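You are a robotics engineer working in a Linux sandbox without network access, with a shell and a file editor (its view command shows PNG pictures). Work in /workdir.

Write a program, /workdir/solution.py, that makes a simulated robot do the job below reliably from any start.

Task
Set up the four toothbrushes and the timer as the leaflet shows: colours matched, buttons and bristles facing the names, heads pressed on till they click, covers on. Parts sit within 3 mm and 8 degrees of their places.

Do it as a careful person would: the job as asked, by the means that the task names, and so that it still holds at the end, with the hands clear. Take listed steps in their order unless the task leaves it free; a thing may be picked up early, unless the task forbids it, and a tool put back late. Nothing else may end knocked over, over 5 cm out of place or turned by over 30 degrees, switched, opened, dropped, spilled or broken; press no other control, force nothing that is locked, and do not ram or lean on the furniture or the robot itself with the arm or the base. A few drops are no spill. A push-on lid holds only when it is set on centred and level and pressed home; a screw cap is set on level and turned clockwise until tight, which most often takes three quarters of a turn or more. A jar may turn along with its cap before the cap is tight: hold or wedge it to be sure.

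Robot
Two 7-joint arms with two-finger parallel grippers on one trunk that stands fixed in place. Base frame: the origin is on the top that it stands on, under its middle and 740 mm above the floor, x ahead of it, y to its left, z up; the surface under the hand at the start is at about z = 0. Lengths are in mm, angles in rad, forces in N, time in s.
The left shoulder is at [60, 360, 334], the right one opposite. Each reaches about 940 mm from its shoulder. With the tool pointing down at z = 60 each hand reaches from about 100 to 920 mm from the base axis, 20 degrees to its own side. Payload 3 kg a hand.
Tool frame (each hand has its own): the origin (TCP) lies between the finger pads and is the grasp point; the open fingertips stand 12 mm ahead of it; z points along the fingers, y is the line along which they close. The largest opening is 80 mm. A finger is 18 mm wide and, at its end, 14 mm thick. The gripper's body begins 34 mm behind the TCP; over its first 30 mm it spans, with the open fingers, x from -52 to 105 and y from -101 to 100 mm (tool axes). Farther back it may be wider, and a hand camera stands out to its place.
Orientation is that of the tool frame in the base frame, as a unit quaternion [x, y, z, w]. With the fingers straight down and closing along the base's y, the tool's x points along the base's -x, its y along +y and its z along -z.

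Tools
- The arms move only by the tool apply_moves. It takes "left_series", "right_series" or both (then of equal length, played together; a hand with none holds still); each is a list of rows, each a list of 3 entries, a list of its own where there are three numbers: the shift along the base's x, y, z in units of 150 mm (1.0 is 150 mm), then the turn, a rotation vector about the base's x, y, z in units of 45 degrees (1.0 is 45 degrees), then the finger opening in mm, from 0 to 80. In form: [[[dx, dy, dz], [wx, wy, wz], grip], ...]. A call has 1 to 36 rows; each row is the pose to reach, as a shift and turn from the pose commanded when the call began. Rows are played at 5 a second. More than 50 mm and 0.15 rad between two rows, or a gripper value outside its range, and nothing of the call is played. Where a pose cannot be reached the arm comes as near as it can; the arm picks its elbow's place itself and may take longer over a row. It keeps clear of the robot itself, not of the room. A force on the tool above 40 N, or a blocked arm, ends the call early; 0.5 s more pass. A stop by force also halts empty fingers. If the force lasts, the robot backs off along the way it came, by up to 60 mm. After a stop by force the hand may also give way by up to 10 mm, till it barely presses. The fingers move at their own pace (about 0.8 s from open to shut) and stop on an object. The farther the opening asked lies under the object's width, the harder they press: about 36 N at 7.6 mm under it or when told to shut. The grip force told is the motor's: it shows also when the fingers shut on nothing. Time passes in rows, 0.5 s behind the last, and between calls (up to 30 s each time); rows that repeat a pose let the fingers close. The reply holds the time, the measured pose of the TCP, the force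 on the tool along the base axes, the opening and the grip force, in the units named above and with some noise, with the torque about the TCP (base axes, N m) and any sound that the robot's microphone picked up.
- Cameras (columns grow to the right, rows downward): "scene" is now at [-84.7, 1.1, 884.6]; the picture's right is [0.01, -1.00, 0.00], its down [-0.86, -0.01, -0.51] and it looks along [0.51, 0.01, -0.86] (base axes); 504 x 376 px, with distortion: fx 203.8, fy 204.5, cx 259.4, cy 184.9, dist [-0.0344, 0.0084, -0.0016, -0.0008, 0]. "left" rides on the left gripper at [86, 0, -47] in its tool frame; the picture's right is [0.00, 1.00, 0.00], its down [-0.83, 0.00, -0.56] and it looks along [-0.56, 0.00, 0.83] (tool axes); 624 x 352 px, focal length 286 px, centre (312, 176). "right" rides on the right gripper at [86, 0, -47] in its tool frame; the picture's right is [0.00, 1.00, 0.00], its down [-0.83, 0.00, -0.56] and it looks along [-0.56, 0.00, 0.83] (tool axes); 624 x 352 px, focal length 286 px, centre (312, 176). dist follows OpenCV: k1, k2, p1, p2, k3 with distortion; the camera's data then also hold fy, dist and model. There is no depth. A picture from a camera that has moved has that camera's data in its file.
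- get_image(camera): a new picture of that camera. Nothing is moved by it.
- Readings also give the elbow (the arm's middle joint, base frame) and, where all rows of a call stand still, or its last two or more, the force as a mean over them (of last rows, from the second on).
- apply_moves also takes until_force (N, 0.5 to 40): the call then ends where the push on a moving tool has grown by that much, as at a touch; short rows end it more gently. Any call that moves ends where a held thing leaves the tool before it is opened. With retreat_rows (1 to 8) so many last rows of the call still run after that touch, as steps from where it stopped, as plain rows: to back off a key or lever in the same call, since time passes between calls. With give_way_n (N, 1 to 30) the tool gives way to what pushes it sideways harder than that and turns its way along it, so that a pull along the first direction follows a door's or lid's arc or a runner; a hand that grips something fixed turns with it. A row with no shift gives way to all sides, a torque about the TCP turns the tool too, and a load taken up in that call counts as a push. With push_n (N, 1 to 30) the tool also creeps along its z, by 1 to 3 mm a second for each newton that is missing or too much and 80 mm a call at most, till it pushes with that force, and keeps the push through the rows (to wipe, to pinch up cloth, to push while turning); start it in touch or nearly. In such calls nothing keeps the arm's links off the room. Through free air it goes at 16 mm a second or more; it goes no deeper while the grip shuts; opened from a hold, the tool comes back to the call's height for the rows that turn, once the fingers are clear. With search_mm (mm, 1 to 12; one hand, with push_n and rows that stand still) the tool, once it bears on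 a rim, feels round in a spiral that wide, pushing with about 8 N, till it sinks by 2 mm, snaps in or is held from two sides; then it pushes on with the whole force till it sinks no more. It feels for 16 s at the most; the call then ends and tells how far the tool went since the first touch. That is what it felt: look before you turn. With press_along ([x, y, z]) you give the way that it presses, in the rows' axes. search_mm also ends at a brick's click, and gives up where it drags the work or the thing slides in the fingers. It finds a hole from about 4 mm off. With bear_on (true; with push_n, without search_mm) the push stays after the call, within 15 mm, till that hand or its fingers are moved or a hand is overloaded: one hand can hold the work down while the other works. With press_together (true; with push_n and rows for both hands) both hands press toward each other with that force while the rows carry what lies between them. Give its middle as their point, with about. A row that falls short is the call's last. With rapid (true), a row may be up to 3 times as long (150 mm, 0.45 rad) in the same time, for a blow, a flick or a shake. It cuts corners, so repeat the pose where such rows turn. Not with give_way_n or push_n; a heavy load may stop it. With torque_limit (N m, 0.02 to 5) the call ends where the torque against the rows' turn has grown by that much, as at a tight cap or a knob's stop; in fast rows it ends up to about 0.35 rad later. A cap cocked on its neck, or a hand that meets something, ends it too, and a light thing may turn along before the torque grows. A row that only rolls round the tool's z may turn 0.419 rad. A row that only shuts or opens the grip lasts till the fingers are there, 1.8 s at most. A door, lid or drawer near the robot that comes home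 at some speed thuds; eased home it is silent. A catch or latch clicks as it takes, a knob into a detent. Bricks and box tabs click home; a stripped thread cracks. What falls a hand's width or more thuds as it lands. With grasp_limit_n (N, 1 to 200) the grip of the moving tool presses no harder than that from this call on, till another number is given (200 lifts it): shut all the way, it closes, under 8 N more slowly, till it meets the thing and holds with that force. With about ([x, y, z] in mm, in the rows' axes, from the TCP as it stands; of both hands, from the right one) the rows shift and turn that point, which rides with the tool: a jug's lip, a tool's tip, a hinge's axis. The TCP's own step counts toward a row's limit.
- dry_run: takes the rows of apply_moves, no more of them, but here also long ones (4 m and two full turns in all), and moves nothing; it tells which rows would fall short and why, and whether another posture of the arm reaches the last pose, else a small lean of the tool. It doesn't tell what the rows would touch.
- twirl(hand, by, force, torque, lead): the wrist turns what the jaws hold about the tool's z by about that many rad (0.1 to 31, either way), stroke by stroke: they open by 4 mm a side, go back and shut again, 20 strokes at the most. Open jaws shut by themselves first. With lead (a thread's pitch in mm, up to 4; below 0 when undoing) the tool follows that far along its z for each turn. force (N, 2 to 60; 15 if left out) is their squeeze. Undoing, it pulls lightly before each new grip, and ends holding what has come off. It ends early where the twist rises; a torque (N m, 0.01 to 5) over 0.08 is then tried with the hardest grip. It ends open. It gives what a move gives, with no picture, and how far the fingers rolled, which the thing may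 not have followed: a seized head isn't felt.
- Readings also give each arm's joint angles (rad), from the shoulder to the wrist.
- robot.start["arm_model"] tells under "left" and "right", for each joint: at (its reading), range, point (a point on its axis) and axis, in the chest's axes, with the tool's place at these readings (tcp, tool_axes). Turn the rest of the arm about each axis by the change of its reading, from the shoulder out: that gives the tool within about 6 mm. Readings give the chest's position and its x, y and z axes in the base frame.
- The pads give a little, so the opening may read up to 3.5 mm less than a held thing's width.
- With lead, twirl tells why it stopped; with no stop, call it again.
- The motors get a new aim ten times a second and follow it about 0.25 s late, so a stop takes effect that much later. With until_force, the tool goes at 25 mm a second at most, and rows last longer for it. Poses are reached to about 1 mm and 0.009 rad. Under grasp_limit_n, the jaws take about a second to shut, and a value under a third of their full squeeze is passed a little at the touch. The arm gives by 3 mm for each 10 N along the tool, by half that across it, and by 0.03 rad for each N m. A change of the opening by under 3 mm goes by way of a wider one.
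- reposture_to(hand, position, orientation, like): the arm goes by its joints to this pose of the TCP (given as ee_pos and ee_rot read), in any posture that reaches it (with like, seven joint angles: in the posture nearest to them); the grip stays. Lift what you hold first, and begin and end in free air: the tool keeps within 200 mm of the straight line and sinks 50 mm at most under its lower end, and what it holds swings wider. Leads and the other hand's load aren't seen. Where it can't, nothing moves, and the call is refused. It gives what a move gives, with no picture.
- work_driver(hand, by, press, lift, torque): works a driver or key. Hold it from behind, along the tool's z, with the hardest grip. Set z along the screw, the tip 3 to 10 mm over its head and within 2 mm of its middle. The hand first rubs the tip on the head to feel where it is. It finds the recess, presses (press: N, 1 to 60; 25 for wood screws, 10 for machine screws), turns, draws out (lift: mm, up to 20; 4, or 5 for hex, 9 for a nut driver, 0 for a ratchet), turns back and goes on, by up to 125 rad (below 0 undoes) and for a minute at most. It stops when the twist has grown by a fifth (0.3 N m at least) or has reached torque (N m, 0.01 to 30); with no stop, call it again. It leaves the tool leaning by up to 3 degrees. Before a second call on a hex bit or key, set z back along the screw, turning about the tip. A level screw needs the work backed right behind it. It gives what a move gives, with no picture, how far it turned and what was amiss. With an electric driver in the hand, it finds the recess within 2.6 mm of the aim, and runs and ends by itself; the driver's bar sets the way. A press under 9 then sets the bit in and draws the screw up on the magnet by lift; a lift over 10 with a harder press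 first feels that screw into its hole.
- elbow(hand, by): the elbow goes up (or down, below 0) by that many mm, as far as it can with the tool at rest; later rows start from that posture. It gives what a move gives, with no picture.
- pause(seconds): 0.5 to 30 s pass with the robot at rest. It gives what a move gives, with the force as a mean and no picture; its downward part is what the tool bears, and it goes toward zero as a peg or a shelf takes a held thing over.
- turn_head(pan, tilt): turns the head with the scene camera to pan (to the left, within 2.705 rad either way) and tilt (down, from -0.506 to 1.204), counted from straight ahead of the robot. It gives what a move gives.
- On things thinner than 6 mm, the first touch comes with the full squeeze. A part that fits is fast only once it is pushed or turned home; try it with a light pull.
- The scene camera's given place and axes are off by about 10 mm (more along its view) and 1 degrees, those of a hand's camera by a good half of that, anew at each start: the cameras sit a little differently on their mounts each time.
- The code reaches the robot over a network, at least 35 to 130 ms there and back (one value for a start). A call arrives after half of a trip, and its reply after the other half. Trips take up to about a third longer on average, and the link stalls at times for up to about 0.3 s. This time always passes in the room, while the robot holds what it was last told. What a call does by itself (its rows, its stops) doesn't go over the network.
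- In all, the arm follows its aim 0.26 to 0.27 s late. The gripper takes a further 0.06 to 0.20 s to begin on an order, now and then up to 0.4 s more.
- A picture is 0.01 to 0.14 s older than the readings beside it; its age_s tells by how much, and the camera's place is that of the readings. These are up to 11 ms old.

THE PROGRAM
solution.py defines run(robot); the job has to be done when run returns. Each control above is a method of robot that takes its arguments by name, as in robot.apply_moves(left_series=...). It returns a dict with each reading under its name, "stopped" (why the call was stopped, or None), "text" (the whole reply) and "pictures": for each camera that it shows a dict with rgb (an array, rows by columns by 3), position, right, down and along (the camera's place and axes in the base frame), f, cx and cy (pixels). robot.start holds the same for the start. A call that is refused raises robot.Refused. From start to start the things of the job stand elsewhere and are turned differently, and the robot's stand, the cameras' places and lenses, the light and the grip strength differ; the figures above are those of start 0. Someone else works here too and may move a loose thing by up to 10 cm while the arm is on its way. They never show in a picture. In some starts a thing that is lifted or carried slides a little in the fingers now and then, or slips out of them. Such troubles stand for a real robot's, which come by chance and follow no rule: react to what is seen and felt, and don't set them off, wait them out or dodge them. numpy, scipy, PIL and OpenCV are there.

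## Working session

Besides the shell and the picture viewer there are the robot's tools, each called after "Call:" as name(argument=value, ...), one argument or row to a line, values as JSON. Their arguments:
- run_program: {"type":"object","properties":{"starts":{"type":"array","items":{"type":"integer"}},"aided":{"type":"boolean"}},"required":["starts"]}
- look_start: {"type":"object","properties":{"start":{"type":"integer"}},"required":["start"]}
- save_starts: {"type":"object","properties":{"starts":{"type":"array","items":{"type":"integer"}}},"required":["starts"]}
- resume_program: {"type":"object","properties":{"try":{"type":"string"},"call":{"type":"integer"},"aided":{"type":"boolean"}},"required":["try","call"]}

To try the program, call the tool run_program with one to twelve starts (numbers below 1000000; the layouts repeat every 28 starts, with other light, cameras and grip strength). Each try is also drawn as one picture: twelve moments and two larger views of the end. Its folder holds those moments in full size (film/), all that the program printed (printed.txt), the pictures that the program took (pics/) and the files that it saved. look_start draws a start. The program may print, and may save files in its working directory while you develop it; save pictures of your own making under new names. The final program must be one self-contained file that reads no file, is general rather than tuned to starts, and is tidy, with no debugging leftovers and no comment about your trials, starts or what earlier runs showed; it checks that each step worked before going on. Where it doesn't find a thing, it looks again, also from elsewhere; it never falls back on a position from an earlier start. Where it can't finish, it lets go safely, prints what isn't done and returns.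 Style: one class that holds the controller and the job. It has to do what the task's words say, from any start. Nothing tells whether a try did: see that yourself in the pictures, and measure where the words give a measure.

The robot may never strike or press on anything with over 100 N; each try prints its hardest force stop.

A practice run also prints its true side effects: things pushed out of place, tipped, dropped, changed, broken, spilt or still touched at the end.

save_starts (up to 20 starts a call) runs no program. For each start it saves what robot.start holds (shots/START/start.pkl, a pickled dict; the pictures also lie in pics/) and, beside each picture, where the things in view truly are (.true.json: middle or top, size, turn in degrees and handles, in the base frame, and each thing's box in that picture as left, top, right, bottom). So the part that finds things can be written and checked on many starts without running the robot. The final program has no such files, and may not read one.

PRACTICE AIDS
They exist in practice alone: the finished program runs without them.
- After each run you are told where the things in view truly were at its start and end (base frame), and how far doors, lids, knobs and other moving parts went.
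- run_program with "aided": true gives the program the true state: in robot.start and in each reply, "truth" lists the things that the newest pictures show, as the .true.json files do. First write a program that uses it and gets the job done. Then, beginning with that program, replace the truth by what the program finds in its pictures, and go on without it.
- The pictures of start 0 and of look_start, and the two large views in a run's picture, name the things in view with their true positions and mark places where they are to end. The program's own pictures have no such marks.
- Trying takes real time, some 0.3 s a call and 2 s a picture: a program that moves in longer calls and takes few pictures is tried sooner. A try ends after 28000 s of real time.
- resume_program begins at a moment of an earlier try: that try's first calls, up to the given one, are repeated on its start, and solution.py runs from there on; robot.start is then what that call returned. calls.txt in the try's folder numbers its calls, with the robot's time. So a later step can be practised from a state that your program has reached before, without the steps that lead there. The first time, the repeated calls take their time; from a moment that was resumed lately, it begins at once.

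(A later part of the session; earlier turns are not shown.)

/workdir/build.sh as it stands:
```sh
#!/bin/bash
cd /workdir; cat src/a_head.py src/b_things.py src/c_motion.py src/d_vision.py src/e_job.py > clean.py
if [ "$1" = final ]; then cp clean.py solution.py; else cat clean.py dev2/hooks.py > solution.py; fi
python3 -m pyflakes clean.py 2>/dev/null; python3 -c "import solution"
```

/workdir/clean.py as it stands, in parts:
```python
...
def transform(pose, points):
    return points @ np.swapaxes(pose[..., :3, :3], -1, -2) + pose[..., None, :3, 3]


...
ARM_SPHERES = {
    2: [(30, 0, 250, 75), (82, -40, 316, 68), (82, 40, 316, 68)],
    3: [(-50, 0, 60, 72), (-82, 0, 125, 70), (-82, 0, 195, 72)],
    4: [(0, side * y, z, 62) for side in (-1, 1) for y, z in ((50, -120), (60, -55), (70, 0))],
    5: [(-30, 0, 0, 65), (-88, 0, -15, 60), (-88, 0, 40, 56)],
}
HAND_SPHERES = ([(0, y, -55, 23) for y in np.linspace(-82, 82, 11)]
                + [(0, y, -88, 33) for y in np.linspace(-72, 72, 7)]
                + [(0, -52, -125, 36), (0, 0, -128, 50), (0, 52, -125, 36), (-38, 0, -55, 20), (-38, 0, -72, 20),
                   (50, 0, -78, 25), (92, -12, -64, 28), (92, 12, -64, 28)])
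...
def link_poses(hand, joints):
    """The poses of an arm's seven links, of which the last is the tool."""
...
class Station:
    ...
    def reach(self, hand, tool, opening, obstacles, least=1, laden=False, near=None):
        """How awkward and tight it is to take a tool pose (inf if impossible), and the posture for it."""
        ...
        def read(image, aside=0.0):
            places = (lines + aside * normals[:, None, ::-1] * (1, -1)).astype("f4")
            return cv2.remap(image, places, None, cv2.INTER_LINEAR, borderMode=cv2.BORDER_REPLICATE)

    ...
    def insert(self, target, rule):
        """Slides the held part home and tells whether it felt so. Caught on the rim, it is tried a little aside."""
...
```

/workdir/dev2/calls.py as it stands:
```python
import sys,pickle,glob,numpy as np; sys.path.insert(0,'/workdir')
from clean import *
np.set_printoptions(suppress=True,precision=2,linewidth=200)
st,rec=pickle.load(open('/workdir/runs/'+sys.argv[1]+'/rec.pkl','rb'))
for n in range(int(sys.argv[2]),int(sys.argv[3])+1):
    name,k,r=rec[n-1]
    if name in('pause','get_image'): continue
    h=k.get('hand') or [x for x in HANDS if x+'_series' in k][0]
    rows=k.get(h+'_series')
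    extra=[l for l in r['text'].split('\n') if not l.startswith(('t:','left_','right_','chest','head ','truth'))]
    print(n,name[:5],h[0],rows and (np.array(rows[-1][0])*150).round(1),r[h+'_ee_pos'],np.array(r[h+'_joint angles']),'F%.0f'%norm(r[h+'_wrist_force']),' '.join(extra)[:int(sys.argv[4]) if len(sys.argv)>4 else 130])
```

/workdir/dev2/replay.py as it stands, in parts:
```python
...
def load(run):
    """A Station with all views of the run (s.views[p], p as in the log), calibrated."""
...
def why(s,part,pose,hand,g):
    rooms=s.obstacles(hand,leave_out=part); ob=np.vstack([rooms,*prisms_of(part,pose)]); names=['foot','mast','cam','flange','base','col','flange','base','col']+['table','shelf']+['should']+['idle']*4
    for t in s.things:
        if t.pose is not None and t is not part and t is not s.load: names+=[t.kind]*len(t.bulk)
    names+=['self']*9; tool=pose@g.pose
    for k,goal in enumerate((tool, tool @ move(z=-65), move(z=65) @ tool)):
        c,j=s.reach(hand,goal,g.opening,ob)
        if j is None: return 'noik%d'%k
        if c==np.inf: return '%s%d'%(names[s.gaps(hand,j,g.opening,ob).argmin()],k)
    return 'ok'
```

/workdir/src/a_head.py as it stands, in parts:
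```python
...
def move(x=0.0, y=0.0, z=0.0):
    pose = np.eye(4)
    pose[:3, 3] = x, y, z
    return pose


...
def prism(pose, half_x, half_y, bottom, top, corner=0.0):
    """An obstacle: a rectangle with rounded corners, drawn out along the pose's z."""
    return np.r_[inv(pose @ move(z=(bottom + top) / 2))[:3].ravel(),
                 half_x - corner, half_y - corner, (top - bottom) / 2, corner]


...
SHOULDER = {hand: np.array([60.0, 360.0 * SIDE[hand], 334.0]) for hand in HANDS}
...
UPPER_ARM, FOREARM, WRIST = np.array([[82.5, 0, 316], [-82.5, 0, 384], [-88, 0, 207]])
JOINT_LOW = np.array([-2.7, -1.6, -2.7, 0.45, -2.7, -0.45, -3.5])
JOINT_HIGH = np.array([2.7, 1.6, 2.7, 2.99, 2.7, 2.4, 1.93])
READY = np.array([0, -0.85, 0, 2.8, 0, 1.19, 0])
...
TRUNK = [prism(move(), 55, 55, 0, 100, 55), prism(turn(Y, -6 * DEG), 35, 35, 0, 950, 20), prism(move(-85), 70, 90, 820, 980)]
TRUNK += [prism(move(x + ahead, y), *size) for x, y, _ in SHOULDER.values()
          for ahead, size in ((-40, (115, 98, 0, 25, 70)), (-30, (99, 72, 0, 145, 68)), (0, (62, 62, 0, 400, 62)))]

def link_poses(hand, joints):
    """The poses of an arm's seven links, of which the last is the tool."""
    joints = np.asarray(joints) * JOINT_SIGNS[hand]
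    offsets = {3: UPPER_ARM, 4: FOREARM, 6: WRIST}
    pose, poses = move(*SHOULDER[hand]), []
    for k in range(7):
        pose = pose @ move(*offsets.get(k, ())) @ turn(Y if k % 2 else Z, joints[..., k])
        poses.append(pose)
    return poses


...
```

```bash
cd /workdir; python3 dev2/calls.py 020_start1 1262 1268 60 | cut -c1-200; cat > dev2/t4.py <<'E'
import sys,pickle,glob,re,numpy as np; sys.path.insert(0,'/workdir')
from clean import *
np.set_printoptions(suppress=True,precision=2,linewidth=200)
for run in sorted(glob.glob('/workdir/runs/020*')):
  st,rec=pickle.load(open(run+'/rec.pkl','rb')); last=-9
  for n,(name,k,r) in enumerate(rec,1):
    m=re.search(r'(left|right) hand out of reach.*?\(row \d+: (.*?); short by ([\d.]+)',r['text'])
    if m:
      if n-last>8:
        h=m[1]; q=np.array(r[h+'_joint angles']); L=link_poses(h,q); T=L[-1]
        best=[]
        for kk,G in {**ARM_SPHERES,6:HAND_SPHERES}.items():
            G=np.array(G,float); C=transform(L[kk],G[:,:3]); d=norm(C[:,:2]-(60,-360),axis=1)-G[:,3]; i=d.argmin(); best.append((round(d[i]),kk,G[i].astype(int).tolist(),int(C[i,2])))
        P=inv(T)@np.array([60,-360,T[2,3]+50,1])
        print(run[-7:],n,h[0],m[2][-22:],m[3],T[:3,3].round(),'axis in tool',P[:3].round(),sorted(best[1:])[0])
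      last=n
E
python3 dev2/t4.py
```

```text
1264 apply r [ -0.   -0.9 -64. ] [191.7, -279.6, 109.0] [-0.25 -0.16  0.65  2.97 -2.82 -0.31 -1.08] F0 right hand out of reach, approached as far as the arm can: r
1265 apply r [ -1.6  -1.2 -40. ] [191.8, -280.2, 107.2] [-0.26 -0.15  0.65  2.96 -2.83 -0.3  -1.08] F1 right hand out of reach, approached as far as the arm can: r
1266 apply r [ -1.7  -0.6 -38.2] [209.7, -289.2, 113.3] [-0.41 -0.18  0.78  2.94 -2.86 -0.33 -1.11] F2 right joints allow a turn about the tool's z of: [3.84, -2.4
1267 apply r [0. 0. 0.] [211.3, -290.7, 113.5] [-0.41 -0.19  0.78  2.94 -2.87 -0.32 -1.12] F0 right joints allow a turn about the tool's z of: [3.84, -2.4
1268 apply r [ 0.  0. 65.] [216.5, -293.2, 114.9] [-0.44 -0.2   0.8   2.93 -2.87 -0.32 -1.15] F1 right joints allow a turn about the tool's z of: [4.014, -2.
_start1 906 r  meet the robot's body 11.0 [ 202. -286.   78.] axis in tool [-112.  124.  -22.] (101, 6, [0, 82, -55, 23], 131)
_start1 966 r  meet the robot's body 4.0 [ 203. -285.   72.] axis in tool [ 112. -124.  -22.] (88, 6, [92, -12, -64, 28], 156)
_start1 1029 r  meet the robot's body 18.0 [ 189. -281.  109.] axis in tool [-123.  -88.  -50.] (36, 3, [-50, 0, 60, 72], 614)
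_start1 1081 r  meet the robot's body 14.0 [ 203. -287.   80.] axis in tool [-112.  124.  -22.] (101, 6, [0, 82, -55, 23], 133)
_start1 1145 r  meet the robot's body 8.0 [ 203. -286.   74.] axis in tool [ 113. -124.  -21.] (88, 6, [92, -12, -64, 28], 159)
_start1 1202 r  meet the robot's body 9.0 [ 190. -280.  122.] axis in tool [-89. 124. -49.] (26, 3, [-50, 0, 60, 72], 618)
_start1 1264 r  meet the robot's body 17.0 [ 192. -280.  109.] axis in tool [-125.  -89.  -51.] (38, 3, [-50, 0, 60, 72], 614)
start14 754 r  meet the robot's body 4.0 [ 207. -454.   51.] axis in tool [-103. -147.  -24.] (103, 6, [0, -82, -55, 23], 103)
start14 813 r  meet the robot's body 9.0 [ 207. -452.   47.] axis in tool [102. 147. -24.] (102, 6, [0, 82, -55, 23], 100)
start14 913 r  meet the robot's body 10.0 [ 207. -453.   48.] axis in tool [-104. -146.  -24.] (103, 6, [0, -82, -55, 23], 101)
start14 972 r  meet the robot's body 9.0 [ 207. -451.   48.] axis in tool [103. 146. -24.] (102, 6, [0, 82, -55, 23], 100)
start14 1031 r  meet the robot's body 4.0 [ 207. -454.   49.] axis in tool [-104. -146.  -25.] (103, 6, [0, -82, -55, 23], 102)
start14 1094 r  meet the robot's body 8.0 [ 209. -451.   53.] axis in tool [104. 147. -24.] (103, 6, [0, 82, -55, 23], 106)
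start14 1155 r  meet the robot's body 10.0 [ 207. -453.   48.] axis in tool [-104. -146.  -24.] (103, 6, [0, -82, -55, 23], 101)
_start3 886 l  meet the robot's body 8.0 [ 208. -362.   35.] axis in tool [ 98. 118.  26.] (98, 6, [92, 12, -64, 28], 145)
_start3 935 r  meet the robot's body 10.0 [ 237. -354.   84.] axis in tool [-114. -140.  -35.] (106, 6, [0, -72, -88, 33], 167)
_start3 983 r  meet the robot's body 3.0 [ 230. -359.   87.] axis in tool [117. 129. -33.] (92, 6, [92, 12, -64, 28], 167)
_start3 1042 l  meet the robot's body 7.0 [ 206. -363.   45.] axis in tool [ 97. 117.  26.] (96, 6, [92, 12, -64, 28], 155)
```

```bash
cd /workdir; python3 - <<'E'
f='src/a_head.py'; t=open(f).read()
a=t.index('TRUNK += [prism(move(x + ahead'); b=t.index('\n\n\ndef link_poses')
t=t[:a]+'TRUNK += [prism(move(x, y), 104, 104, 0, 190, 104) for x, y, _ in SHOULDER.values()]\nTRUNK += [prism(move(x, y), 80, 80, 0, 400, 80) for x, y, _ in SHOULDER.values()]'+t[b:]
t=t.replace("JOINT_LOW = np.array([-2.7, -1.6, -2.7, 0.45, -2.7, -0.45,","JOINT_LOW = np.array([-2.7, -1.6, -2.7, 0.45, -2.2, -0.3,").replace("2.7, 2.99, 2.7, 2.4","2.7, 2.99, 2.2, 2.4")
open(f,'w').write(t)
f='dev2/replay.py'; t=open(f).read()
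t=t.replace("'flange','base','col','flange','base','col'","'base','base','col','col'")
open(f,'w').write(t)
E
./build.sh; ./pl 1 14 3 6 7 10 11 13 15 16 17 18 20 5; for r in 0 3 14 19; do grep -E 'handle:(blue|green)|hold|STEP (handle|ring blue)' runs/020_start$r/log.txt | awk '/STEP handle (blue|green)/{p=1} /STEP handle (pink|orange)/{p=0} /STEP ring/{p=2} {if(p==1|| (p==2 && /handle:/))print}' | python3 -c "
import sys,re
o=''
for l in sys.stdin:
    if 'STEP' in l: o+='| '+l.split()[2][0]+': '
    elif 'refine' in l: o+='%s %.0f/%s  '%(l.split()[1],float(re.search(r'\[(.*?)\]',l)[1].split()[5]),l.split('yaw')[1].split()[0][:-2])
    else: o+='h%s '%re.search(r'used \S+ (\S+)',l)[1] if '|' in o and o.count('h')<40 else ''
print(o[:330])"; done
```

```text
1 col16> 
  FAIL timer purple [ 219. -304.   27.]noik0:238,head0:201,col0:18,tray0:16 / head0:324,tray0:51,table0:39,noik0:39 / self0:325,ok:282,stand0:139,noik0:129 / ok:336,self0:326,stand0:168,noik0:155
3 
  FAIL cover orange [ 201. -371.    0.]noik0:34,base0:23,should0:15,col0:6 / noik0:44,base0:32,tray0:12 / ok:69,mast0:6,cover0:6,wall0:5 / ok:64,mast0:7,cover1:6,cover0:6
11 col15 62s
15 her15 96s
17 cor14 40s
20 col9> 45s
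14 cor19 
  FAIL cover orange [ 197. -374.    0.]base0:37,noik0:32,col0:12,should0:7 / noik0:61,base0:20,tray0:6,wall0:1 / ok:48,mast0:14,noik0:6,noik1:6 / ok:35,should1:12,noik1:12,mast0:12
6 cor22> 82s
13 her4> 91s
16 cor14 58s
18 col9> her4> 66s
5 col5> 61s
| b: p26 -87/-89  p27 -87/-89  h1 h0 p32 13/10  | g: p40 -90/-89  p41 -90/-89  h5 h0 p46 9/9  p57 16/10  p57 12/9  
| b: p26 -90/-91  p27 -90/-91  h1 h0 p32 48/44  | g: p40 -90/-91  p41 -90/-91  h0 h0 p46 46/47  p57 50/44  p57 48/47  
| b: p26 -84/-84  p27 -84/-84  h3 h0 p32 -167/-164  | g: p40 -84/-84  p41 -84/-84  h0 h0 p46 -167/-167  p57 -161/-164  p57 -169/-167  | b: p58 -158/-164  p59 -160/-164  h1 | b: h2 h0 p70 -168/-172  
| b: p26 -87/-89  p27 -87/-89  h4 h0 p32 -118/-116  | g: p40 -89/-89  p41 -89/-89  h3 h0 p46 -118/-121  p57 -111/-116  p57 -120/-121  | b: p58 -111/-116  p59 -111/-116  h1 h1 p64 -118/-122  
```

```bash
cd /workdir; ls; cat build.sh; wc -l src/*; cat src/a_head.py src/b_things.py
```

```text
build.sh
clean.py
dev
dev2
lg
pics
pl
runs
shots
sm
solution.py
src
start0
#!/bin/bash
cd /workdir; cat src/a_head.py src/b_things.py src/c_motion.py src/d_vision.py src/e_job.py > clean.py
if [ "$1" = final ]; then cp clean.py solution.py; else cat clean.py dev2/hooks.py > solution.py; fi
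python3 -m pyflakes clean.py 2>/dev/null; python3 -c "import solution"
  151 src/a_head.py
  168 src/b_things.py
  240 src/c_motion.py
  267 src/d_vision.py
  407 src/e_job.py
 1233 total
"""Sets up four toothbrushes and a sand timer in their stand, as the leaflet shows.

Lengths are in mm, forces in N, and poses are 4 x 4 matrices in the base frame. A part's frame has
its origin in the middle of its foot and z along its axis; button, bristles and names face its -y.
"""
from itertools import product
from types import SimpleNamespace as Record

import cv2
import numpy as np
from numpy.linalg import inv, norm
from scipy.optimize import least_squares
from scipy.spatial.transform import Rotation

X, Y, Z = range(3)
DEG = np.pi / 180


def move(x=0.0, y=0.0, z=0.0):
    pose = np.eye(4)
    pose[:3, 3] = x, y, z
    return pose


def turn(axis, angle):
    """The rotation about a coordinate axis; an array of angles gives a stack of them."""
    pose = np.tile(np.eye(4), np.shape(angle) + (1, 1))
    i, j = (axis + 1) % 3, (axis + 2) % 3
    pose[..., i, i] = pose[..., j, j] = np.cos(angle)
    pose[..., j, i] = np.sin(angle)
    pose[..., i, j] = -np.sin(angle)
    return pose


def twist(six):
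    """The pose for a shift and a rotation vector; rows of them give a stack."""
    six = np.array(six, float)
    pose = np.tile(np.eye(4), six.shape[:-1] + (1, 1))
    pose[..., :3, 3], pose[..., :3, :3] = six[..., :3], Rotation.from_rotvec(six[..., 3:]).as_matrix()
    return pose


def per_radian(spread):
    """Three shifts and three turns, with the turns changed from degrees to radians."""
    return np.array(spread) * (1, 1, 1, DEG, DEG, DEG)


def rotation_vector(pose):
    return Rotation.from_matrix(pose[..., :3, :3]).as_rotvec()


def yaws(step, span=360):
    return turn(Z, np.arange(0, span, step) * DEG)


def heading(pose):
    return np.arctan2(pose[1, 0], pose[0, 0])


def apart(pose, other):
    """How far two poses are from each other, in mm and in degrees."""
    return norm((pose - other)[:3, 3]), norm(rotation_vector(pose @ inv(other))) / DEG


def transform(pose, points):
    return points @ np.swapaxes(pose[..., :3, :3], -1, -2) + pose[..., None, :3, 3]


def prism(pose, half_x, half_y, bottom, top, corner=0.0):
    """An obstacle: a rectangle with rounded corners, drawn out along the pose's z."""
    return np.r_[inv(pose @ move(z=(bottom + top) / 2))[:3].ravel(),
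                 half_x - corner, half_y - corner, (top - bottom) / 2, corner]


def distances(points, prisms):
    """Signed distances from points (..., 3) to m prisms, as (..., m)."""
    prisms, points = prisms.astype("f4"), points.astype("f4")
    x, y, z = (np.abs(points @ prisms[:, 4 * k:4 * k + 3].T + prisms[:, 4 * k + 3]) - prisms[:, 12 + k]
               for k in range(3))

    def join(a, b):
        return np.sqrt(np.maximum(a, 0) ** 2 + np.maximum(b, 0) ** 2) + np.minimum(np.maximum(a, b), 0)

    return join(join(x, y) - prisms[:, 15], z)


# ---------------------------------------------------------------------------------------- the robot
HANDS = ("left", "right")
SIDE = {"left": 1, "right": -1}
SHOULDER = {hand: np.array([60.0, 360.0 * SIDE[hand], 334.0]) for hand in HANDS}
JOINT_SIGNS = {"left": np.array([-1, 1, -1, 1, -1, 1, -1]), "right": np.ones(7)}
UPPER_ARM, FOREARM, WRIST = np.array([[82.5, 0, 316], [-82.5, 0, 384], [-88, 0, 207]])
JOINT_LOW = np.array([-2.7, -1.6, -2.7, 0.45, -2.2, -0.3, -3.5])
JOINT_HIGH = np.array([2.7, 1.6, 2.7, 2.99, 2.2, 2.4, 1.93])
READY = np.array([0, -0.85, 0, 2.8, 0, 1.19, 0])
PARKED = np.array([0, -1.25, 0, 2.45, 0, 1.94, 0])
DOWN = turn(Y, np.pi)
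MOUNT = move(86, 0, -47) @ turn(Y, -34.17 * DEG) @ turn(Z, 90 * DEG)
# Spheres (x, y, z, radius) that wrap the links, by the number of the joint that carries them.
ARM_SPHERES = {
    2: [(30, 0, 250, 75), (82, -40, 316, 68), (82, 40, 316, 68)],
    3: [(-50, 0, 60, 72), (-82, 0, 125, 70), (-82, 0, 195, 72)],
    4: [(0, side * y, z, 62) for side in (-1, 1) for y, z in ((50, -120), (60, -55), (70, 0))],
    5: [(-30, 0, 0, 65), (-88, 0, -15, 60), (-88, 0, 40, 56)],
}
HAND_SPHERES = ([(0, y, -55, 23) for y in np.linspace(-82, 82, 11)]
                + [(0, y, -88, 33) for y in np.linspace(-72, 72, 7)]
                + [(0, -52, -125, 36), (0, 0, -128, 50), (0, 52, -125, 36), (-38, 0, -55, 20), (-38, 0, -72, 20),
                   (50, 0, -78, 25), (92, -12, -64, 28), (92, 12, -64, 28)])
# For a finger, y counts outward from the face of its pad.
FINGER_SPHERES = [(x, 7, z, 6) for x in (-4, 4) for z in (6, -3)] + [(0, 13, -14, 11), (0, 16, -26, 12)]
TRUNK = [prism(move(), 55, 55, 0, 100, 55), prism(turn(Y, -6 * DEG), 35, 35, 0, 950, 20), prism(move(-85), 70, 90, 820, 980)]
TRUNK += [prism(move(x, y), 104, 104, 0, 190, 104) for x, y, _ in SHOULDER.values()]
TRUNK += [prism(move(x, y), 80, 80, 0, 400, 80) for x, y, _ in SHOULDER.values()]


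def link_poses(hand, joints):
    """The poses of an arm's seven links, of which the last is the tool."""
    joints = np.asarray(joints) * JOINT_SIGNS[hand]
    offsets = {3: UPPER_ARM, 4: FOREARM, 6: WRIST}
    pose, poses = move(*SHOULDER[hand]), []
    for k in range(7):
        pose = pose @ move(*offsets.get(k, ())) @ turn(Y if k % 2 else Z, joints[..., k])
        poses.append(pose)
    return poses


def postures(hand, tool):
    """The joint angles that reach a tool pose, up to two sets for each sampled angle of the last joint."""
    def about(axis, angle):
        return turn(axis, angle)[:, :3, :3]

    sign = JOINT_SIGNS[hand]
    q7 = np.repeat(np.linspace(JOINT_LOW[6], JOINT_HIGH[6], 140) * sign[6], 2)
    wrist = tool[:3, :3] @ about(Z, -q7)
    span = tool[:3, 3] - wrist @ WRIST - SHOULDER[hand]
    bend = ((span ** 2).sum(1) - UPPER_ARM @ UPPER_ARM - FOREARM @ FOREARM) / (2 * norm(UPPER_ARM) * norm(FOREARM))
    q4 = np.arccos(bend.clip(-1, 1)) + np.arctan2(*UPPER_ARM[::2]) - np.arctan2(*FOREARM[::2])
    inner, outer = about(Y, -q4) @ UPPER_ARM + FOREARM, np.einsum("nji,nj->ni", wrist, span)
    roll = -outer[:, Y] / inner[:, X]
    q5 = np.arcsin(roll.clip(-1, 1))
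    q5[1::2] = np.copysign(np.pi, q5[1::2]) - q5[1::2]
    q6 = np.arctan2(np.cos(q5) * inner[:, X], inner[:, Z]) - np.arctan2(outer[:, X], outer[:, Z])
    q6 = (q6 + 2) % (2 * np.pi) - 2
    upper = wrist @ about(Y, -q6) @ about(Z, -q5) @ about(Y, -q4)
    flip = np.where(upper[:, 2, 0] > 0, -1, 1)
    q1 = np.arctan2(flip * upper[:, 1, 2], flip * upper[:, 0, 2])
    q2 = flip * np.arccos(upper[:, 2, 2].clip(-1, 1))
    q3 = np.arctan2(flip * upper[:, 2, 1], -flip * upper[:, 2, 0])
    joints = np.stack([q1, q2, q3, q4, q5, q6, q7], 1) * sign
    return joints[(abs(bend) < 1) & (abs(roll) < 1) & ((joints > JOINT_LOW) & (joints < JOINT_HIGH)).all(1)]


# --------------------------------------------------------------------------------------- the things
# A colour is a stretch in the plane of log(red / green) and log(green / blue), and a tolerance.
COLOURS = {
    "blue": ((-0.06, -0.13), (-0.27, -0.33), 0.06),
    "pink": ((0.32, -0.02), (0.52, 0.0), 0.08),
    "green": ((-0.12, 0.27), (-0.30, 0.52), 0.10),
    "orange": ((0.34, 0.24), (0.56, 0.75), 0.06),
    "purple": ((0.24, -0.12), (0.22, -0.34), 0.075),
    "aqua": ((-0.04, 0.07), (-0.12, -0.04), 0.035),
    "grey": ((0.0, -0.02), (0.08, 0.09), 0.04),
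    "white": ((-0.03, -0.02), (0.12, 0.15), 0.04),
}
WOOD = np.array([0.19, 0.27])
HOLES = {"blue": -112, "pink": -56, "purple": 0, "green": 56, "orange": 112}
PANEL_RADIUS, PANEL_ANGLE = 12.9, 31
ROW = (-84, -28, 28, 84)
# What stands on the trays: x, y, radius and height of cups, pegs and pins.
HANDLE_TRAY = [(x, 45, 17, 22) for x in ROW] + [(x, -45, 6, 18) for x in ROW]
HEAD_TRAY = [(x, 0, 3, 16) for x in ROW] + [(x, -60, 5, 12) for x in ROW] + [(0, 60, 17, 22)]
LABELS = {"blue": (-111.94, 18.8), "pink": (-56.08, 19.68), "green": (56.25, 19.06), "orange": (111.78, 18.9)}


def loft(colour, *levels, x=0.0, y=0.0, lines=()):
    """A convex piece through circles (z, radius) or rounded rectangles (z, half x, half y, corner).

    Its lines are closed curves that show on its faces, as rows of a point and the face's normal."""
    levels = np.array([level if len(level) == 4 else level + level[1:] * 2 for level in levels], float)
    angle = (np.arange(32) + 0.5) * np.pi / 16
    way = np.c_[np.cos(angle), np.sin(angle)]
    points = [np.c_[np.sign(way) * (level[1:3] - level[3]) + way * level[3] + (x, y), np.full(32, level[0])]
              for level in levels]
    return Record(colour=colour, points=np.vstack(points), centre=np.array([x, y, levels[:, 0].mean()]), lines=lines,
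                  size=(*levels[:, 1:3].max(0), levels[0, 0], levels[-1, 0], levels[:, 3].max()))


def rim(radius, z):
    return np.array([(radius * np.cos(a), radius * np.sin(a), z, 0, 0, 1) for a in np.arange(32) * np.pi / 16])


def panel():
    arc = np.linspace(-PANEL_ANGLE, PANEL_ANGLE, 7) * DEG
    return np.array([(PANEL_RADIUS * np.sin(a), -PANEL_RADIUS * np.cos(a), z, np.sin(a), -np.cos(a), 0)
                     for z, angles in ((40, arc), (100, arc[::-1])) for a in angles])


def circles(radius, *heights, y=0.0):
    return np.array([(radius * np.cos(a), y + radius * np.sin(a), z)
                     for z in heights for a in np.arange(0.5, 6) * np.pi / 3])


def frame_of_marks(half_x, half_y, z):
    steps = np.linspace(-0.8, 0.8, 6)
    return np.array([(half_x * a, half_y * b, z) for s in (-1, 1) for t in steps for a, b in ((s, t), (t, s))])


def new_thing(kind, colour=None):
    """A thing's model. Pieces give its outline and bulk the room that it takes; marks (colour, weight,
    points) tell where its colours show and, with a weight below zero, where they must not."""
    bulk = None
    if kind == "timer":
        pieces = [loft(colour, (0, 12), (1, 12.8), (26.5, 12.8)), loft(None, (26.5, 12), (82, 12)),
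                  loft(colour, (82.3, 12.8), (92.5, 12.8), (94, 11.5))]
        marks = [(colour, 0.7, circles(8, 89)), (colour, 0.5, circles(8, 5, 16)),
                 (colour, -0.7, circles(20, 11, 50, 88)), (colour, -0.1, circles(4, 73))]
    elif kind == "handle":
        pieces = [loft(colour, (0, 13), (45, 13), (100, 12.7), (117.6, 10.6), lines=[rim(10.6, 117.6), panel()]),
                  loft("white", (118, 6.15), (125.5, 6.15), lines=[rim(6.15, 125.5)]), loft(None, (126, 2.1), (148, 2.1))]
        marks = [(colour, 1.3, circles(9, 30, 60, 95, 110)), (colour, -1.5, circles(21, 35, 75, 110, 135))]
    elif kind == "ring":
        pieces = [loft(colour, (0, 10.25), (8, 10.25), lines=[rim(10.25, 8), rim(6.7, 8)])]
        marks = [(colour, 1, circles(8.6, 5, 8)), (colour, -1, circles(17, 4))]
    elif kind == "head":
        pieces = [loft(colour, (0, 6.8), (21, 6.75), (34, 4.8), (46, 3.3)), loft(colour, (46, 3.3), (58, 3.3)),
                  loft(colour, (55.5, 4.2, 2.1, 1), (57.5, 5.7, 2.1, 1), (77.7, 5.7, 2.1, 1), (79.7, 4.2, 2.1, 1), y=1.2),
                  loft(colour, (57.5, 4.85, 5, 1), (77.6, 4.85, 5, 1), y=-6)]
        marks = [("thin", 1, np.r_[circles(3, 10, 25), circles(1, 45), circles(2, 64, 74)]),
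                 ("thin", -0.7, circles(14, 15, 45, 70))]
    elif kind == "cover":
        pieces = [loft(colour, (0, 8.4, 9.6, 1.4), (28.6, 8.4, 9.6, 1.4), (30, 7.1, 8.3, 1.4))]
        marks = [(colour, 1, circles(6, 10, 20, 28)), (colour, -0.7, circles(18, 4, 26))]
    elif kind == "stand":
        pieces = [loft(name, (30, half, 9.6, 0), x=x, y=-29) for name, (x, half) in LABELS.items()]
        marks = [(name, 0.35, np.array([(x + a, -29 + b, 30) for a in (-15, 0, 15) for b in (-6, 6)]))
                 for name, (x, _) in sorted(LABELS.items(), key=lambda label: label[0] != "green")]
        marks += [("white", 0.25, frame_of_marks(140, 44, 30))]
        bulk = [(move(), 145, 50, 0, 30, 18)]
    elif kind == "tray":
        pieces = [loft("grey", (0, 120, 100, 10), (11, 120, 100, 10))]
        marks = [("grey", 1, frame_of_marks(110, 90, 8)), ("grey", -1, frame_of_marks(130, 110, 6))]
        bulk = [(move(), 120, 100, 0, 4)] + [edge for side in (-1, 1) for edge in
                                             ((move(117 * side), 4, 100, 0, 14), (move(y=97 * side), 120, 4, 0, 14))]
    elif kind == "leaflet":
        pieces = [loft(None, (0, 210, 0.5, 0), (265, 210, 0.5, 0))]
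        pieces[0].points[32:, Y] += 145
        across = np.linspace(-200, 200, 21)
        sides = np.array([(side, 0.55 * z, z) for side in (-1, 1) for z in range(10, 100, 10)])
        marks = [("grey", 0.5, np.array([(x, 4, 7) for x in across])), ("grey", 0.5, sides * (203, 1, 1)),
                 ("grey", -0.5, np.array([(x, -7, 0) for x in across])), ("grey", -0.5, sides * (217, 1, 1))]
        bulk = [(move(y=20) @ turn(X, -np.arctan2(145, 265)), 220, 25, 0, 315), (move(y=165), 220, 40, 0, 270)]
    else:
        pieces = []
        marks = [("warm", side, np.array([(x, -side * y, 0) for x in range(-160, 161, 16) for y in (4, 10, 18)]))
                 for side in (1, -1)]
        bulk = [(move(y=490), 2000, 500, 0, 2000)]
    bulk = bulk or [(move(*piece.centre[:2]), *piece.size) for piece in pieces]
    return Record(kind=kind, colour=colour, pieces=pieces, marks=marks, bulk=bulk, pose=None, seat=None)


def prisms_of(thing, pose):
    return [prism(pose @ frame, *size) for frame, *size in thing.bulk]


def finger_pieces(opening):
    return [loft(None, (bottom, half_x, half_y, 1), (top, half_x, half_y, 1), y=side * (opening / 2 + y))
            for side in (-1, 1) for bottom, top, half_x, half_y, y in ((-8, 12, 9.5, 7.5, 7), (-34, -6, 12, 13, 15))]


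def unlikeness(colour, tone):
    """How far pixels are from a colour, in units of its tolerance."""
    start, end, tolerance = COLOURS[colour]
    way, offset = np.subtract(end, start, dtype="f4"), tone[..., :2] - np.array(start, "f4")
    offset -= (offset @ way / (way @ way)).clip(0, 1)[..., None] * way
    return np.sqrt(offset[..., 0] ** 2 + offset[..., 1] ** 2) / tolerance


def likeness(colour, tone):
    """How well pixels match a colour; "thin" is white that stands out, "warm" tells wood from wall."""
    if colour == "warm":
        return (tone[..., 1].clip(0.12, 0.42) - 0.23) * 8
    if colour == "thin":
        return likeness("white", tone) * (tone[..., 2] / 0.15 - 0.4).clip(0, 1)
    return np.exp(-0.5 * unlikeness(colour, tone) ** 2)


# ------------------------------------------------------------------------------------------ the job
# For each kind of part: its length, the turn (degrees) after which it looks the same, what it sits on,
# its seat's offset and height, the depth over which it slides home and the force that seats it.
# A hold is its height, its spins about the part's axis, the part's width there and its cost.
ANY_SPIN = range(0, 360, 15)
KINDS = {
    "timer": Record(length=94, period=15, base="stand", offset=0, height=8, depth=22, force=7,
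                    holds=[(86, ANY_SPIN, 25, 0)] + [(z, ANY_SPIN, 24.5, 8) for z in (60, 38, 18)]),
    "handle": Record(length=148, period=360, base="stand", offset=0, height=8, depth=22, force=7,
                     holds=[(119, range(45, 136, 15), 23.5, 0), (119, range(150, 391, 15), 23.5, 3),
                            (100, ANY_SPIN, 25, 5), (65, ANY_SPIN, 25, 9)]),
    "ring": Record(length=8, period=15, base="handle", offset=0, height=126, depth=8, force=5,
                   holds=[(14, ANY_SPIN, 20, 0)]),
    "head": Record(length=80, period=360, base="handle", offset=0, height=134, depth=22, force=22,
                   holds=[(70, (90, 270), 11.5, 0), (18, ANY_SPIN, 13, 12)]),
    "cover": Record(length=30, period=180, base="head", offset=-3, height=186, depth=28, force=5,
                    holds=[(z, (spin, spin + 180), width, cost) for z, cost in ((24, 0), (31, 2.5))
                           for spin, width in ((90, 16.2), (0, 19.2))]),
}
HOVERS = (110, 65)
# Looks at the table (x, y) and at the stand (place along it): azimuth, pitch and distance follow.
SURVEY = [(400, 380, 0, 75, 420), (330, 480, 90, 62, 400), (220, 330, 180, 62, 400), (330, 150, -90, 62, 400),
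          (400, 120, 0, 62, 420)]
STAND_LOOKS = [(-50, 70, 72, 260), (0, 0, 45, 270), (60, -90, 62, 250), (0, -170, 56, 270)]


def grasps_of(kind):
    """The ways to hold a part: the tool's pose in the part's frame. Steep ones may stand off its axis."""
    return [Record(pose=move(z=z) @ turn(Z, spin * DEG) @ move(np.sign(tilt) * aside) @ turn(Y, tilt * DEG) @ DOWN,
                   width=width, opening=width + 11, cost=cost + aside / 4, failures=0)
            for z, spins, width, cost in KINDS[kind].holds for spin in spins for tilt in range(-90, 91, 15)
            for aside in ((0, 5, 9) if abs(tilt) >= 45 else (0,))]
```

```bash
cd /workdir; cat src/c_motion.py
```

```text
class Station:
    """The controller and the job. One hand works at a time while the other arm is parked.

    A step that does not work raises RuntimeError; the job then looks again and carries on."""

    def __init__(self, robot):
        self.robot, self.state = robot, dict(robot.start)
        self.random = np.random.default_rng(0)
        self.hand, self.grip, self.clicked = None, 80.0, False
        self.load = self.grasp = self.rooms = self.stances = None
        self.troubles, self.reviewed = 0, set()
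        self.mounts = {hand: MOUNT for hand in HANDS}
        self.casts, self.slants, self.failed = {hand: [] for hand in HANDS}, [], []
        self.stand, self.leaflet = new_thing("stand"), new_thing("leaflet")
        self.trays, self.walls = [new_thing("tray") for _ in HANDS], [new_thing("wall") for _ in range(3)]
        for wall, pose in zip(self.walls, (move(y=520), move(y=-520) @ turn(Z, np.pi), move(670) @ turn(Z, -np.pi / 2))):
            wall.pose = pose
        self.parts = [new_thing("timer", "purple")]
        self.parts += [new_thing(kind, colour or name) for kind, colour in
                       (("handle", None), ("ring", None), ("head", "white"), ("cover", "aqua")) for name in LABELS]
        self.things = [self.stand, self.leaflet, *self.walls, *self.trays, *self.parts]

    # ------------------------------------------------------------------------------------- moving
    def call(self, name, **arguments):
        reply = getattr(self.robot, name)(**arguments)
        self.state.update(reply)
        self.clicked |= any(word in str(reply.get("heard")) for word in ("snap", "click"))
        if self.load and self.opening() < self.grasp.width / 2:
            self.load.pose, self.load = None, None
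            raise RuntimeError("a part slipped out of the fingers")
        return reply

    def joints(self, hand):
        return np.array(self.state[hand + "_joint angles"])

    def opening(self):
        return self.state[self.hand + "_opening"]

    def tool(self):
        pose = move(*self.state[self.hand + "_ee_pos"])
        pose[:3, :3] = Rotation.from_quat(self.state[self.hand + "_ee_rot"]).as_matrix()
        return pose

    def play(self, poses, **options):
        """Moves the hand through the poses and tells whether nothing stopped it."""
        for first in range(0, len(poses), 20):
            here = self.tool()
            rows = [[((pose - here)[:3, 3] / 150).tolist(), (rotation_vector(pose @ inv(here)) / (45 * DEG)).tolist(),
                     float(self.grip)] for pose in poses[first:first + 20]]
            if self.call("apply_moves", **{self.hand + "_series": rows}, **options)["stopped"]:
                return False
        return True

    def glide(self, goal, step=25, **options):
        """Moves the hand in a straight line and tells whether nothing stopped it."""
        here = self.tool()
        change = np.r_[(goal - here)[:3, 3], rotation_vector(goal @ inv(here))]
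        count = 1 + int(max(norm(change[:3]) / step, norm(change[3:]) / 0.1))
        shares = np.arange(1, count + 1)[:, None] / count
        return self.play(move(*here[:3, 3]) @ twist(shares * change) @ move(*-here[:3, 3]) @ here, **options)

    def settle(self, goal, tolerance=0.3):
        """Brings the hand to a pose through free air, correcting until it is there."""
        for _ in range(4):
            if not self.glide(goal):
                break
            shift, angle = apart(self.tool(), goal)
            if shift < tolerance and angle < tolerance:
                break
        if max(apart(self.tool(), goal)) > tolerance + 2:
            raise RuntimeError("the hand did not get to its place")

    def set_grip(self, opening):
        self.grip = opening
        self.play([self.tool()])

    def swing(self, joints):
        """Moves the arm by its joints."""
        pose = link_poses(self.hand, joints)[-1]
        self.call("reposture_to", hand=self.hand, position=pose[:3, 3].tolist(), like=joints.tolist(),
                  orientation=Rotation.from_matrix(pose[:3, :3]).as_quat().tolist())

    def use(self, hand):
        """Parks the arm at work and brings out the given one, if any."""
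        if hand == self.hand:
            return
        if self.hand:
            self.travel(READY)
            self.swing(PARKED)
        self.hand = hand
        if hand:
            self.swing(READY)

    # ----------------------------------------------------------------------------------- planning
    def obstacles(self, hand, leave_out=None, blanket=False, idle=None):
        """The room, the robot's other parts and the things. The blanket covers what may stand unseen."""
        links = link_poses(HANDS[hand == "left"], PARKED if idle is None else idle)
        found = TRUNK + [prism(move(), 2000, 2000, -100, 0), prism(move(950), 500, 2000, 630, 2000),
                         prism(links[0], 64, 134, -85, 64, 15),
                         prism(links[2] @ move(45), 110, 120, 0, 390, 70), prism(links[3] @ move(-60), 95, 130, -60, 450, 70),
                         prism(links[5] @ move(-60), 90, 70, -70, 100, 40), prism(links[6] @ move(30), 90, 108, -140, 14, 30)]
        for thing in self.things:
            if thing.pose is not None and thing is not leave_out and thing is not self.load:
                found += prisms_of(thing, thing.pose)
        if blanket:
            unseen = any(part.pose is None for part in self.parts if part.kind == "handle")
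            found += [prism(move(), 2000, 2000, 0, 160 if unseen else 100), prism(move(900), 250, 2000, 0, 160)]
        if self.leaflet.pose is None:
            found += [prism(move(930), 480, 400, 0, 270)]
        return np.array(found)

    def gaps(self, hand, joints, opening, obstacles, laden=False):
        """The clearance to each obstacle, for each of the postures."""
        spheres = HAND_SPHERES + [(x, side * (y + opening / 2), z, radius)
                                  for x, y, z, radius in FINGER_SPHERES for side in (-1, 1)]
        if laden:
            axis = np.linspace((0, 0, 6), (0, 0, KINDS[self.load.kind].length - 6), 8)
            spheres += [(*centre, 15) for centre in transform(inv(self.grasp.pose), axis)]
        links = link_poses(hand, joints)
        groups = [(links[k], np.array(group, float)) for k, group in {**ARM_SPHERES, 6: spheres}.items()]
        centres = np.concatenate([transform(link, group[:, :3]) for link, group in groups], -2)
        radii = np.concatenate([group[:, 3] for _, group in groups])
        return (distances(centres, obstacles) - radii[:, None]).min(-2)

    def reach(self, hand, tool, opening, obstacles, least=1, laden=False, near=None):
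        """How awkward and tight it is to take a tool pose (inf if impossible), and the posture for it."""
        joints = postures(hand, tool)
        if near is not None:
            joints = joints[norm(joints - near, axis=1) < 1.3]
        if not len(joints):
            return np.inf, None
        slack = np.minimum(joints - JOINT_LOW, JOINT_HIGH - joints)
        costs = (660 - link_poses(hand, joints)[3][:, Z, 3]) / 70 + 60 * (np.maximum(0.18 - slack, 0) ** 2).sum(1)
        costs += 0.6 * joints[:, 2] ** 2 + 0.5 * joints[:, 4] ** 2 + (0 if near is None else 2 * norm(joints - near, axis=1) ** 2)
        order = costs.argsort()[:(costs < costs.min() + 3).sum()]
        order = order[::1 + len(order) // 7]
        gap = self.gaps(hand, joints[order], opening, obstacles, laden).min(1)
        costs = np.where(gap > least, costs[order] + (np.maximum(least + 8 - gap, 0) / 4) ** 2, np.inf)
        return costs.min(), joints[order[costs.argmin()]]

    def route(self, start, goal, clear):
        """Postures to pass from start to goal: direct, over the top, or else found by growing random trees."""
        def lifted(joints, height):
            tool = link_poses(self.hand, joints)[-1]
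            above = postures(self.hand, move(z=height - tool[Z, 3]) @ tool) if height > tool[Z, 3] + 20 else []
            return [above[norm(above - joints, axis=1).argmin()]] if len(above) else []

        for via, height in product(([], [np.r_[READY[:6], (start[6] + goal[6]) / 2]]), range(0, 451, 50)):
            route = [start] + lifted(start, height) + via + lifted(goal, height) + [goal]
            if all(map(clear, route, route[1:])):
                return route
        trees = [[start]], [[goal]]
        for k in range(3000):
            own, other = trees[k % 2], trees[1 - k % 2]
            aim = self.random.normal((start + goal + READY) / 3, np.array([.3, .3, .1, .3, .1, .3, .3]) + abs(goal - start) / 2)
            stem = min(own, key=lambda way: norm(way[-1] - aim))
            node = stem[-1] + (aim.clip(JOINT_LOW + 0.1, JOINT_HIGH - 0.1) - stem[-1]) * self.random.uniform(0.1, 1)
            tool = link_poses(self.hand, node)[-1]
            if tool[Z, 3] < 520 and tool[Z, Z] < -0.2 and clear(stem[-1], node):
                own.append(stem + [node])
                mate = min(other, key=lambda way: norm(way[-1] - node))
                if clear(node, mate[-1]):
                    return (own[-1] + mate[::-1])[::1 - 2 * (k % 2)]
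        raise RuntimeError("there is no clear way for the arm")

    def travel(self, goal):
        """Takes the arm at work to a posture, with what it holds, clear of everything."""
        start = self.joints(self.hand)
        obstacles = self.obstacles(self.hand, blanket=True, idle=self.joints(HANDS[self.hand == "left"]))

        def gaps(joints):
            return self.gaps(self.hand, joints, max(self.opening(), self.grip), obstacles, bool(self.load))

        ends = gaps(np.array([start, goal])).min(0)
        wanted = np.minimum(25, ends - 1 - abs(ends) / 5)
        route = self.route(start, goal, lambda a, b: (gaps(np.linspace(a, b, 3 + int(norm(b - a) / 0.04))) >= wanted).all())
        for a, b in zip(route, route[1:]):
            self.leg(a, b)

    def leg(self, start, goal):
        """Moves the joints evenly, in pieces so short that the tool keeps near a straight line."""
        tools = link_poses(self.hand, np.linspace(start, goal, 9))[-1]
        if abs(tools[:, :3, 3] - np.linspace(tools[0, :3, 3], tools[-1, :3, 3], 9)).max() > 35:
            self.leg(start, (start + goal) / 2)
            return self.leg((start + goal) / 2, goal)
        try:
            self.swing(goal)
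        except self.robot.Refused:
            all(self.glide(tool) for tool in tools[2::2])
        if self.state["stopped"] or apart(self.tool(), tools[-1])[0] > 15:
            raise RuntimeError("the arm was stopped on its way")

    def stance(self, part, place, hand, grasp):
        """The cost of holding a part at a place, and the ways to draw back from it and to lift off it."""
        tool = place @ grasp.pose
        key = hand, grasp.width, (tool.round(1) + 0).tobytes(), (place[:3, 3].round() + 0).tobytes()
        if key in self.stances:
            return self.stances[key]
        obstacles = np.vstack([self.rooms[hand], *prisms_of(part, place)])
        cost, joints = self.reach(hand, tool, grasp.opening, obstacles) if tool[Z, Z] < -0.17 else (np.inf, None)

        def leave(way):
            for hover in HOVERS if cost < np.inf else ():
                effort, posture = self.reach(hand, move(*hover * way) @ tool, grasp.opening, obstacles, near=joints)
                if effort < np.inf:
                    return Record(cost=effort / 2 + (HOVERS[0] - hover) / 15, hover=hover, joints=posture)
            return Record(cost=np.inf)

        back, above = leave(-tool[:3, Z]), leave(np.eye(3)[Z])
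        doubt = sum(8 for other, failed in self.failed if other == hand and max(apart(failed, tool)) < 9)
        self.stances[key] = Record(cost=cost + max(back.cost, above.cost) + doubt, back=back, above=above)
        return self.stances[key]

    def holds(self, part, extra=()):
        """The ways (hand, grasp) to have a part in the hand. Planning for it begins here."""
        self.rooms, self.stances = {hand: np.vstack([self.obstacles(hand, leave_out=part), *extra]) for hand in HANDS}, {}
        return [(self.hand, self.grasp)] if self.load else list(product(HANDS, grasps_of(part.kind)))

    def plan(self, part, pose, targets, holds, name=None):
        """The best of the holds and targets for moving a part; with no pose it is held already."""
        def awkwardness(hold):
            hand, grasp = hold
            leans = [np.arccos(-(place @ grasp.pose)[Z, Z].clip(-1, 1)) for place in (pose, targets[0]) if place is not None]
            return grasp.cost + norm(leans) ** 2 * 6 + 0.5 * (hand != self.hand) if max(leans) < 80 * DEG else np.inf

        best = Record(cost=60, hand=None)
        for cost, (hand, grasp) in sorted(zip(map(awkwardness, holds), holds), key=lambda option: option[0]):
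            if cost >= best.cost:
                break
            taking = Record(cost=0, back=Record(joints=self.joints(hand))) if pose is None else self.stance(part, pose, hand, grasp)
            for target in targets if cost + taking.cost < best.cost else []:
                putting = self.stance(part, target, hand, grasp)
                if putting.cost < np.inf:
                    total = cost + taking.cost + putting.cost + 0.1 * abs(taking.back.joints - putting.above.joints)[6]
                    if total < best.cost:
                        best = Record(cost=total, part=part, hand=hand, grasp=grasp, target=target, name=name,
                                      taking=taking, putting=putting)
        return best if best.hand else None
```

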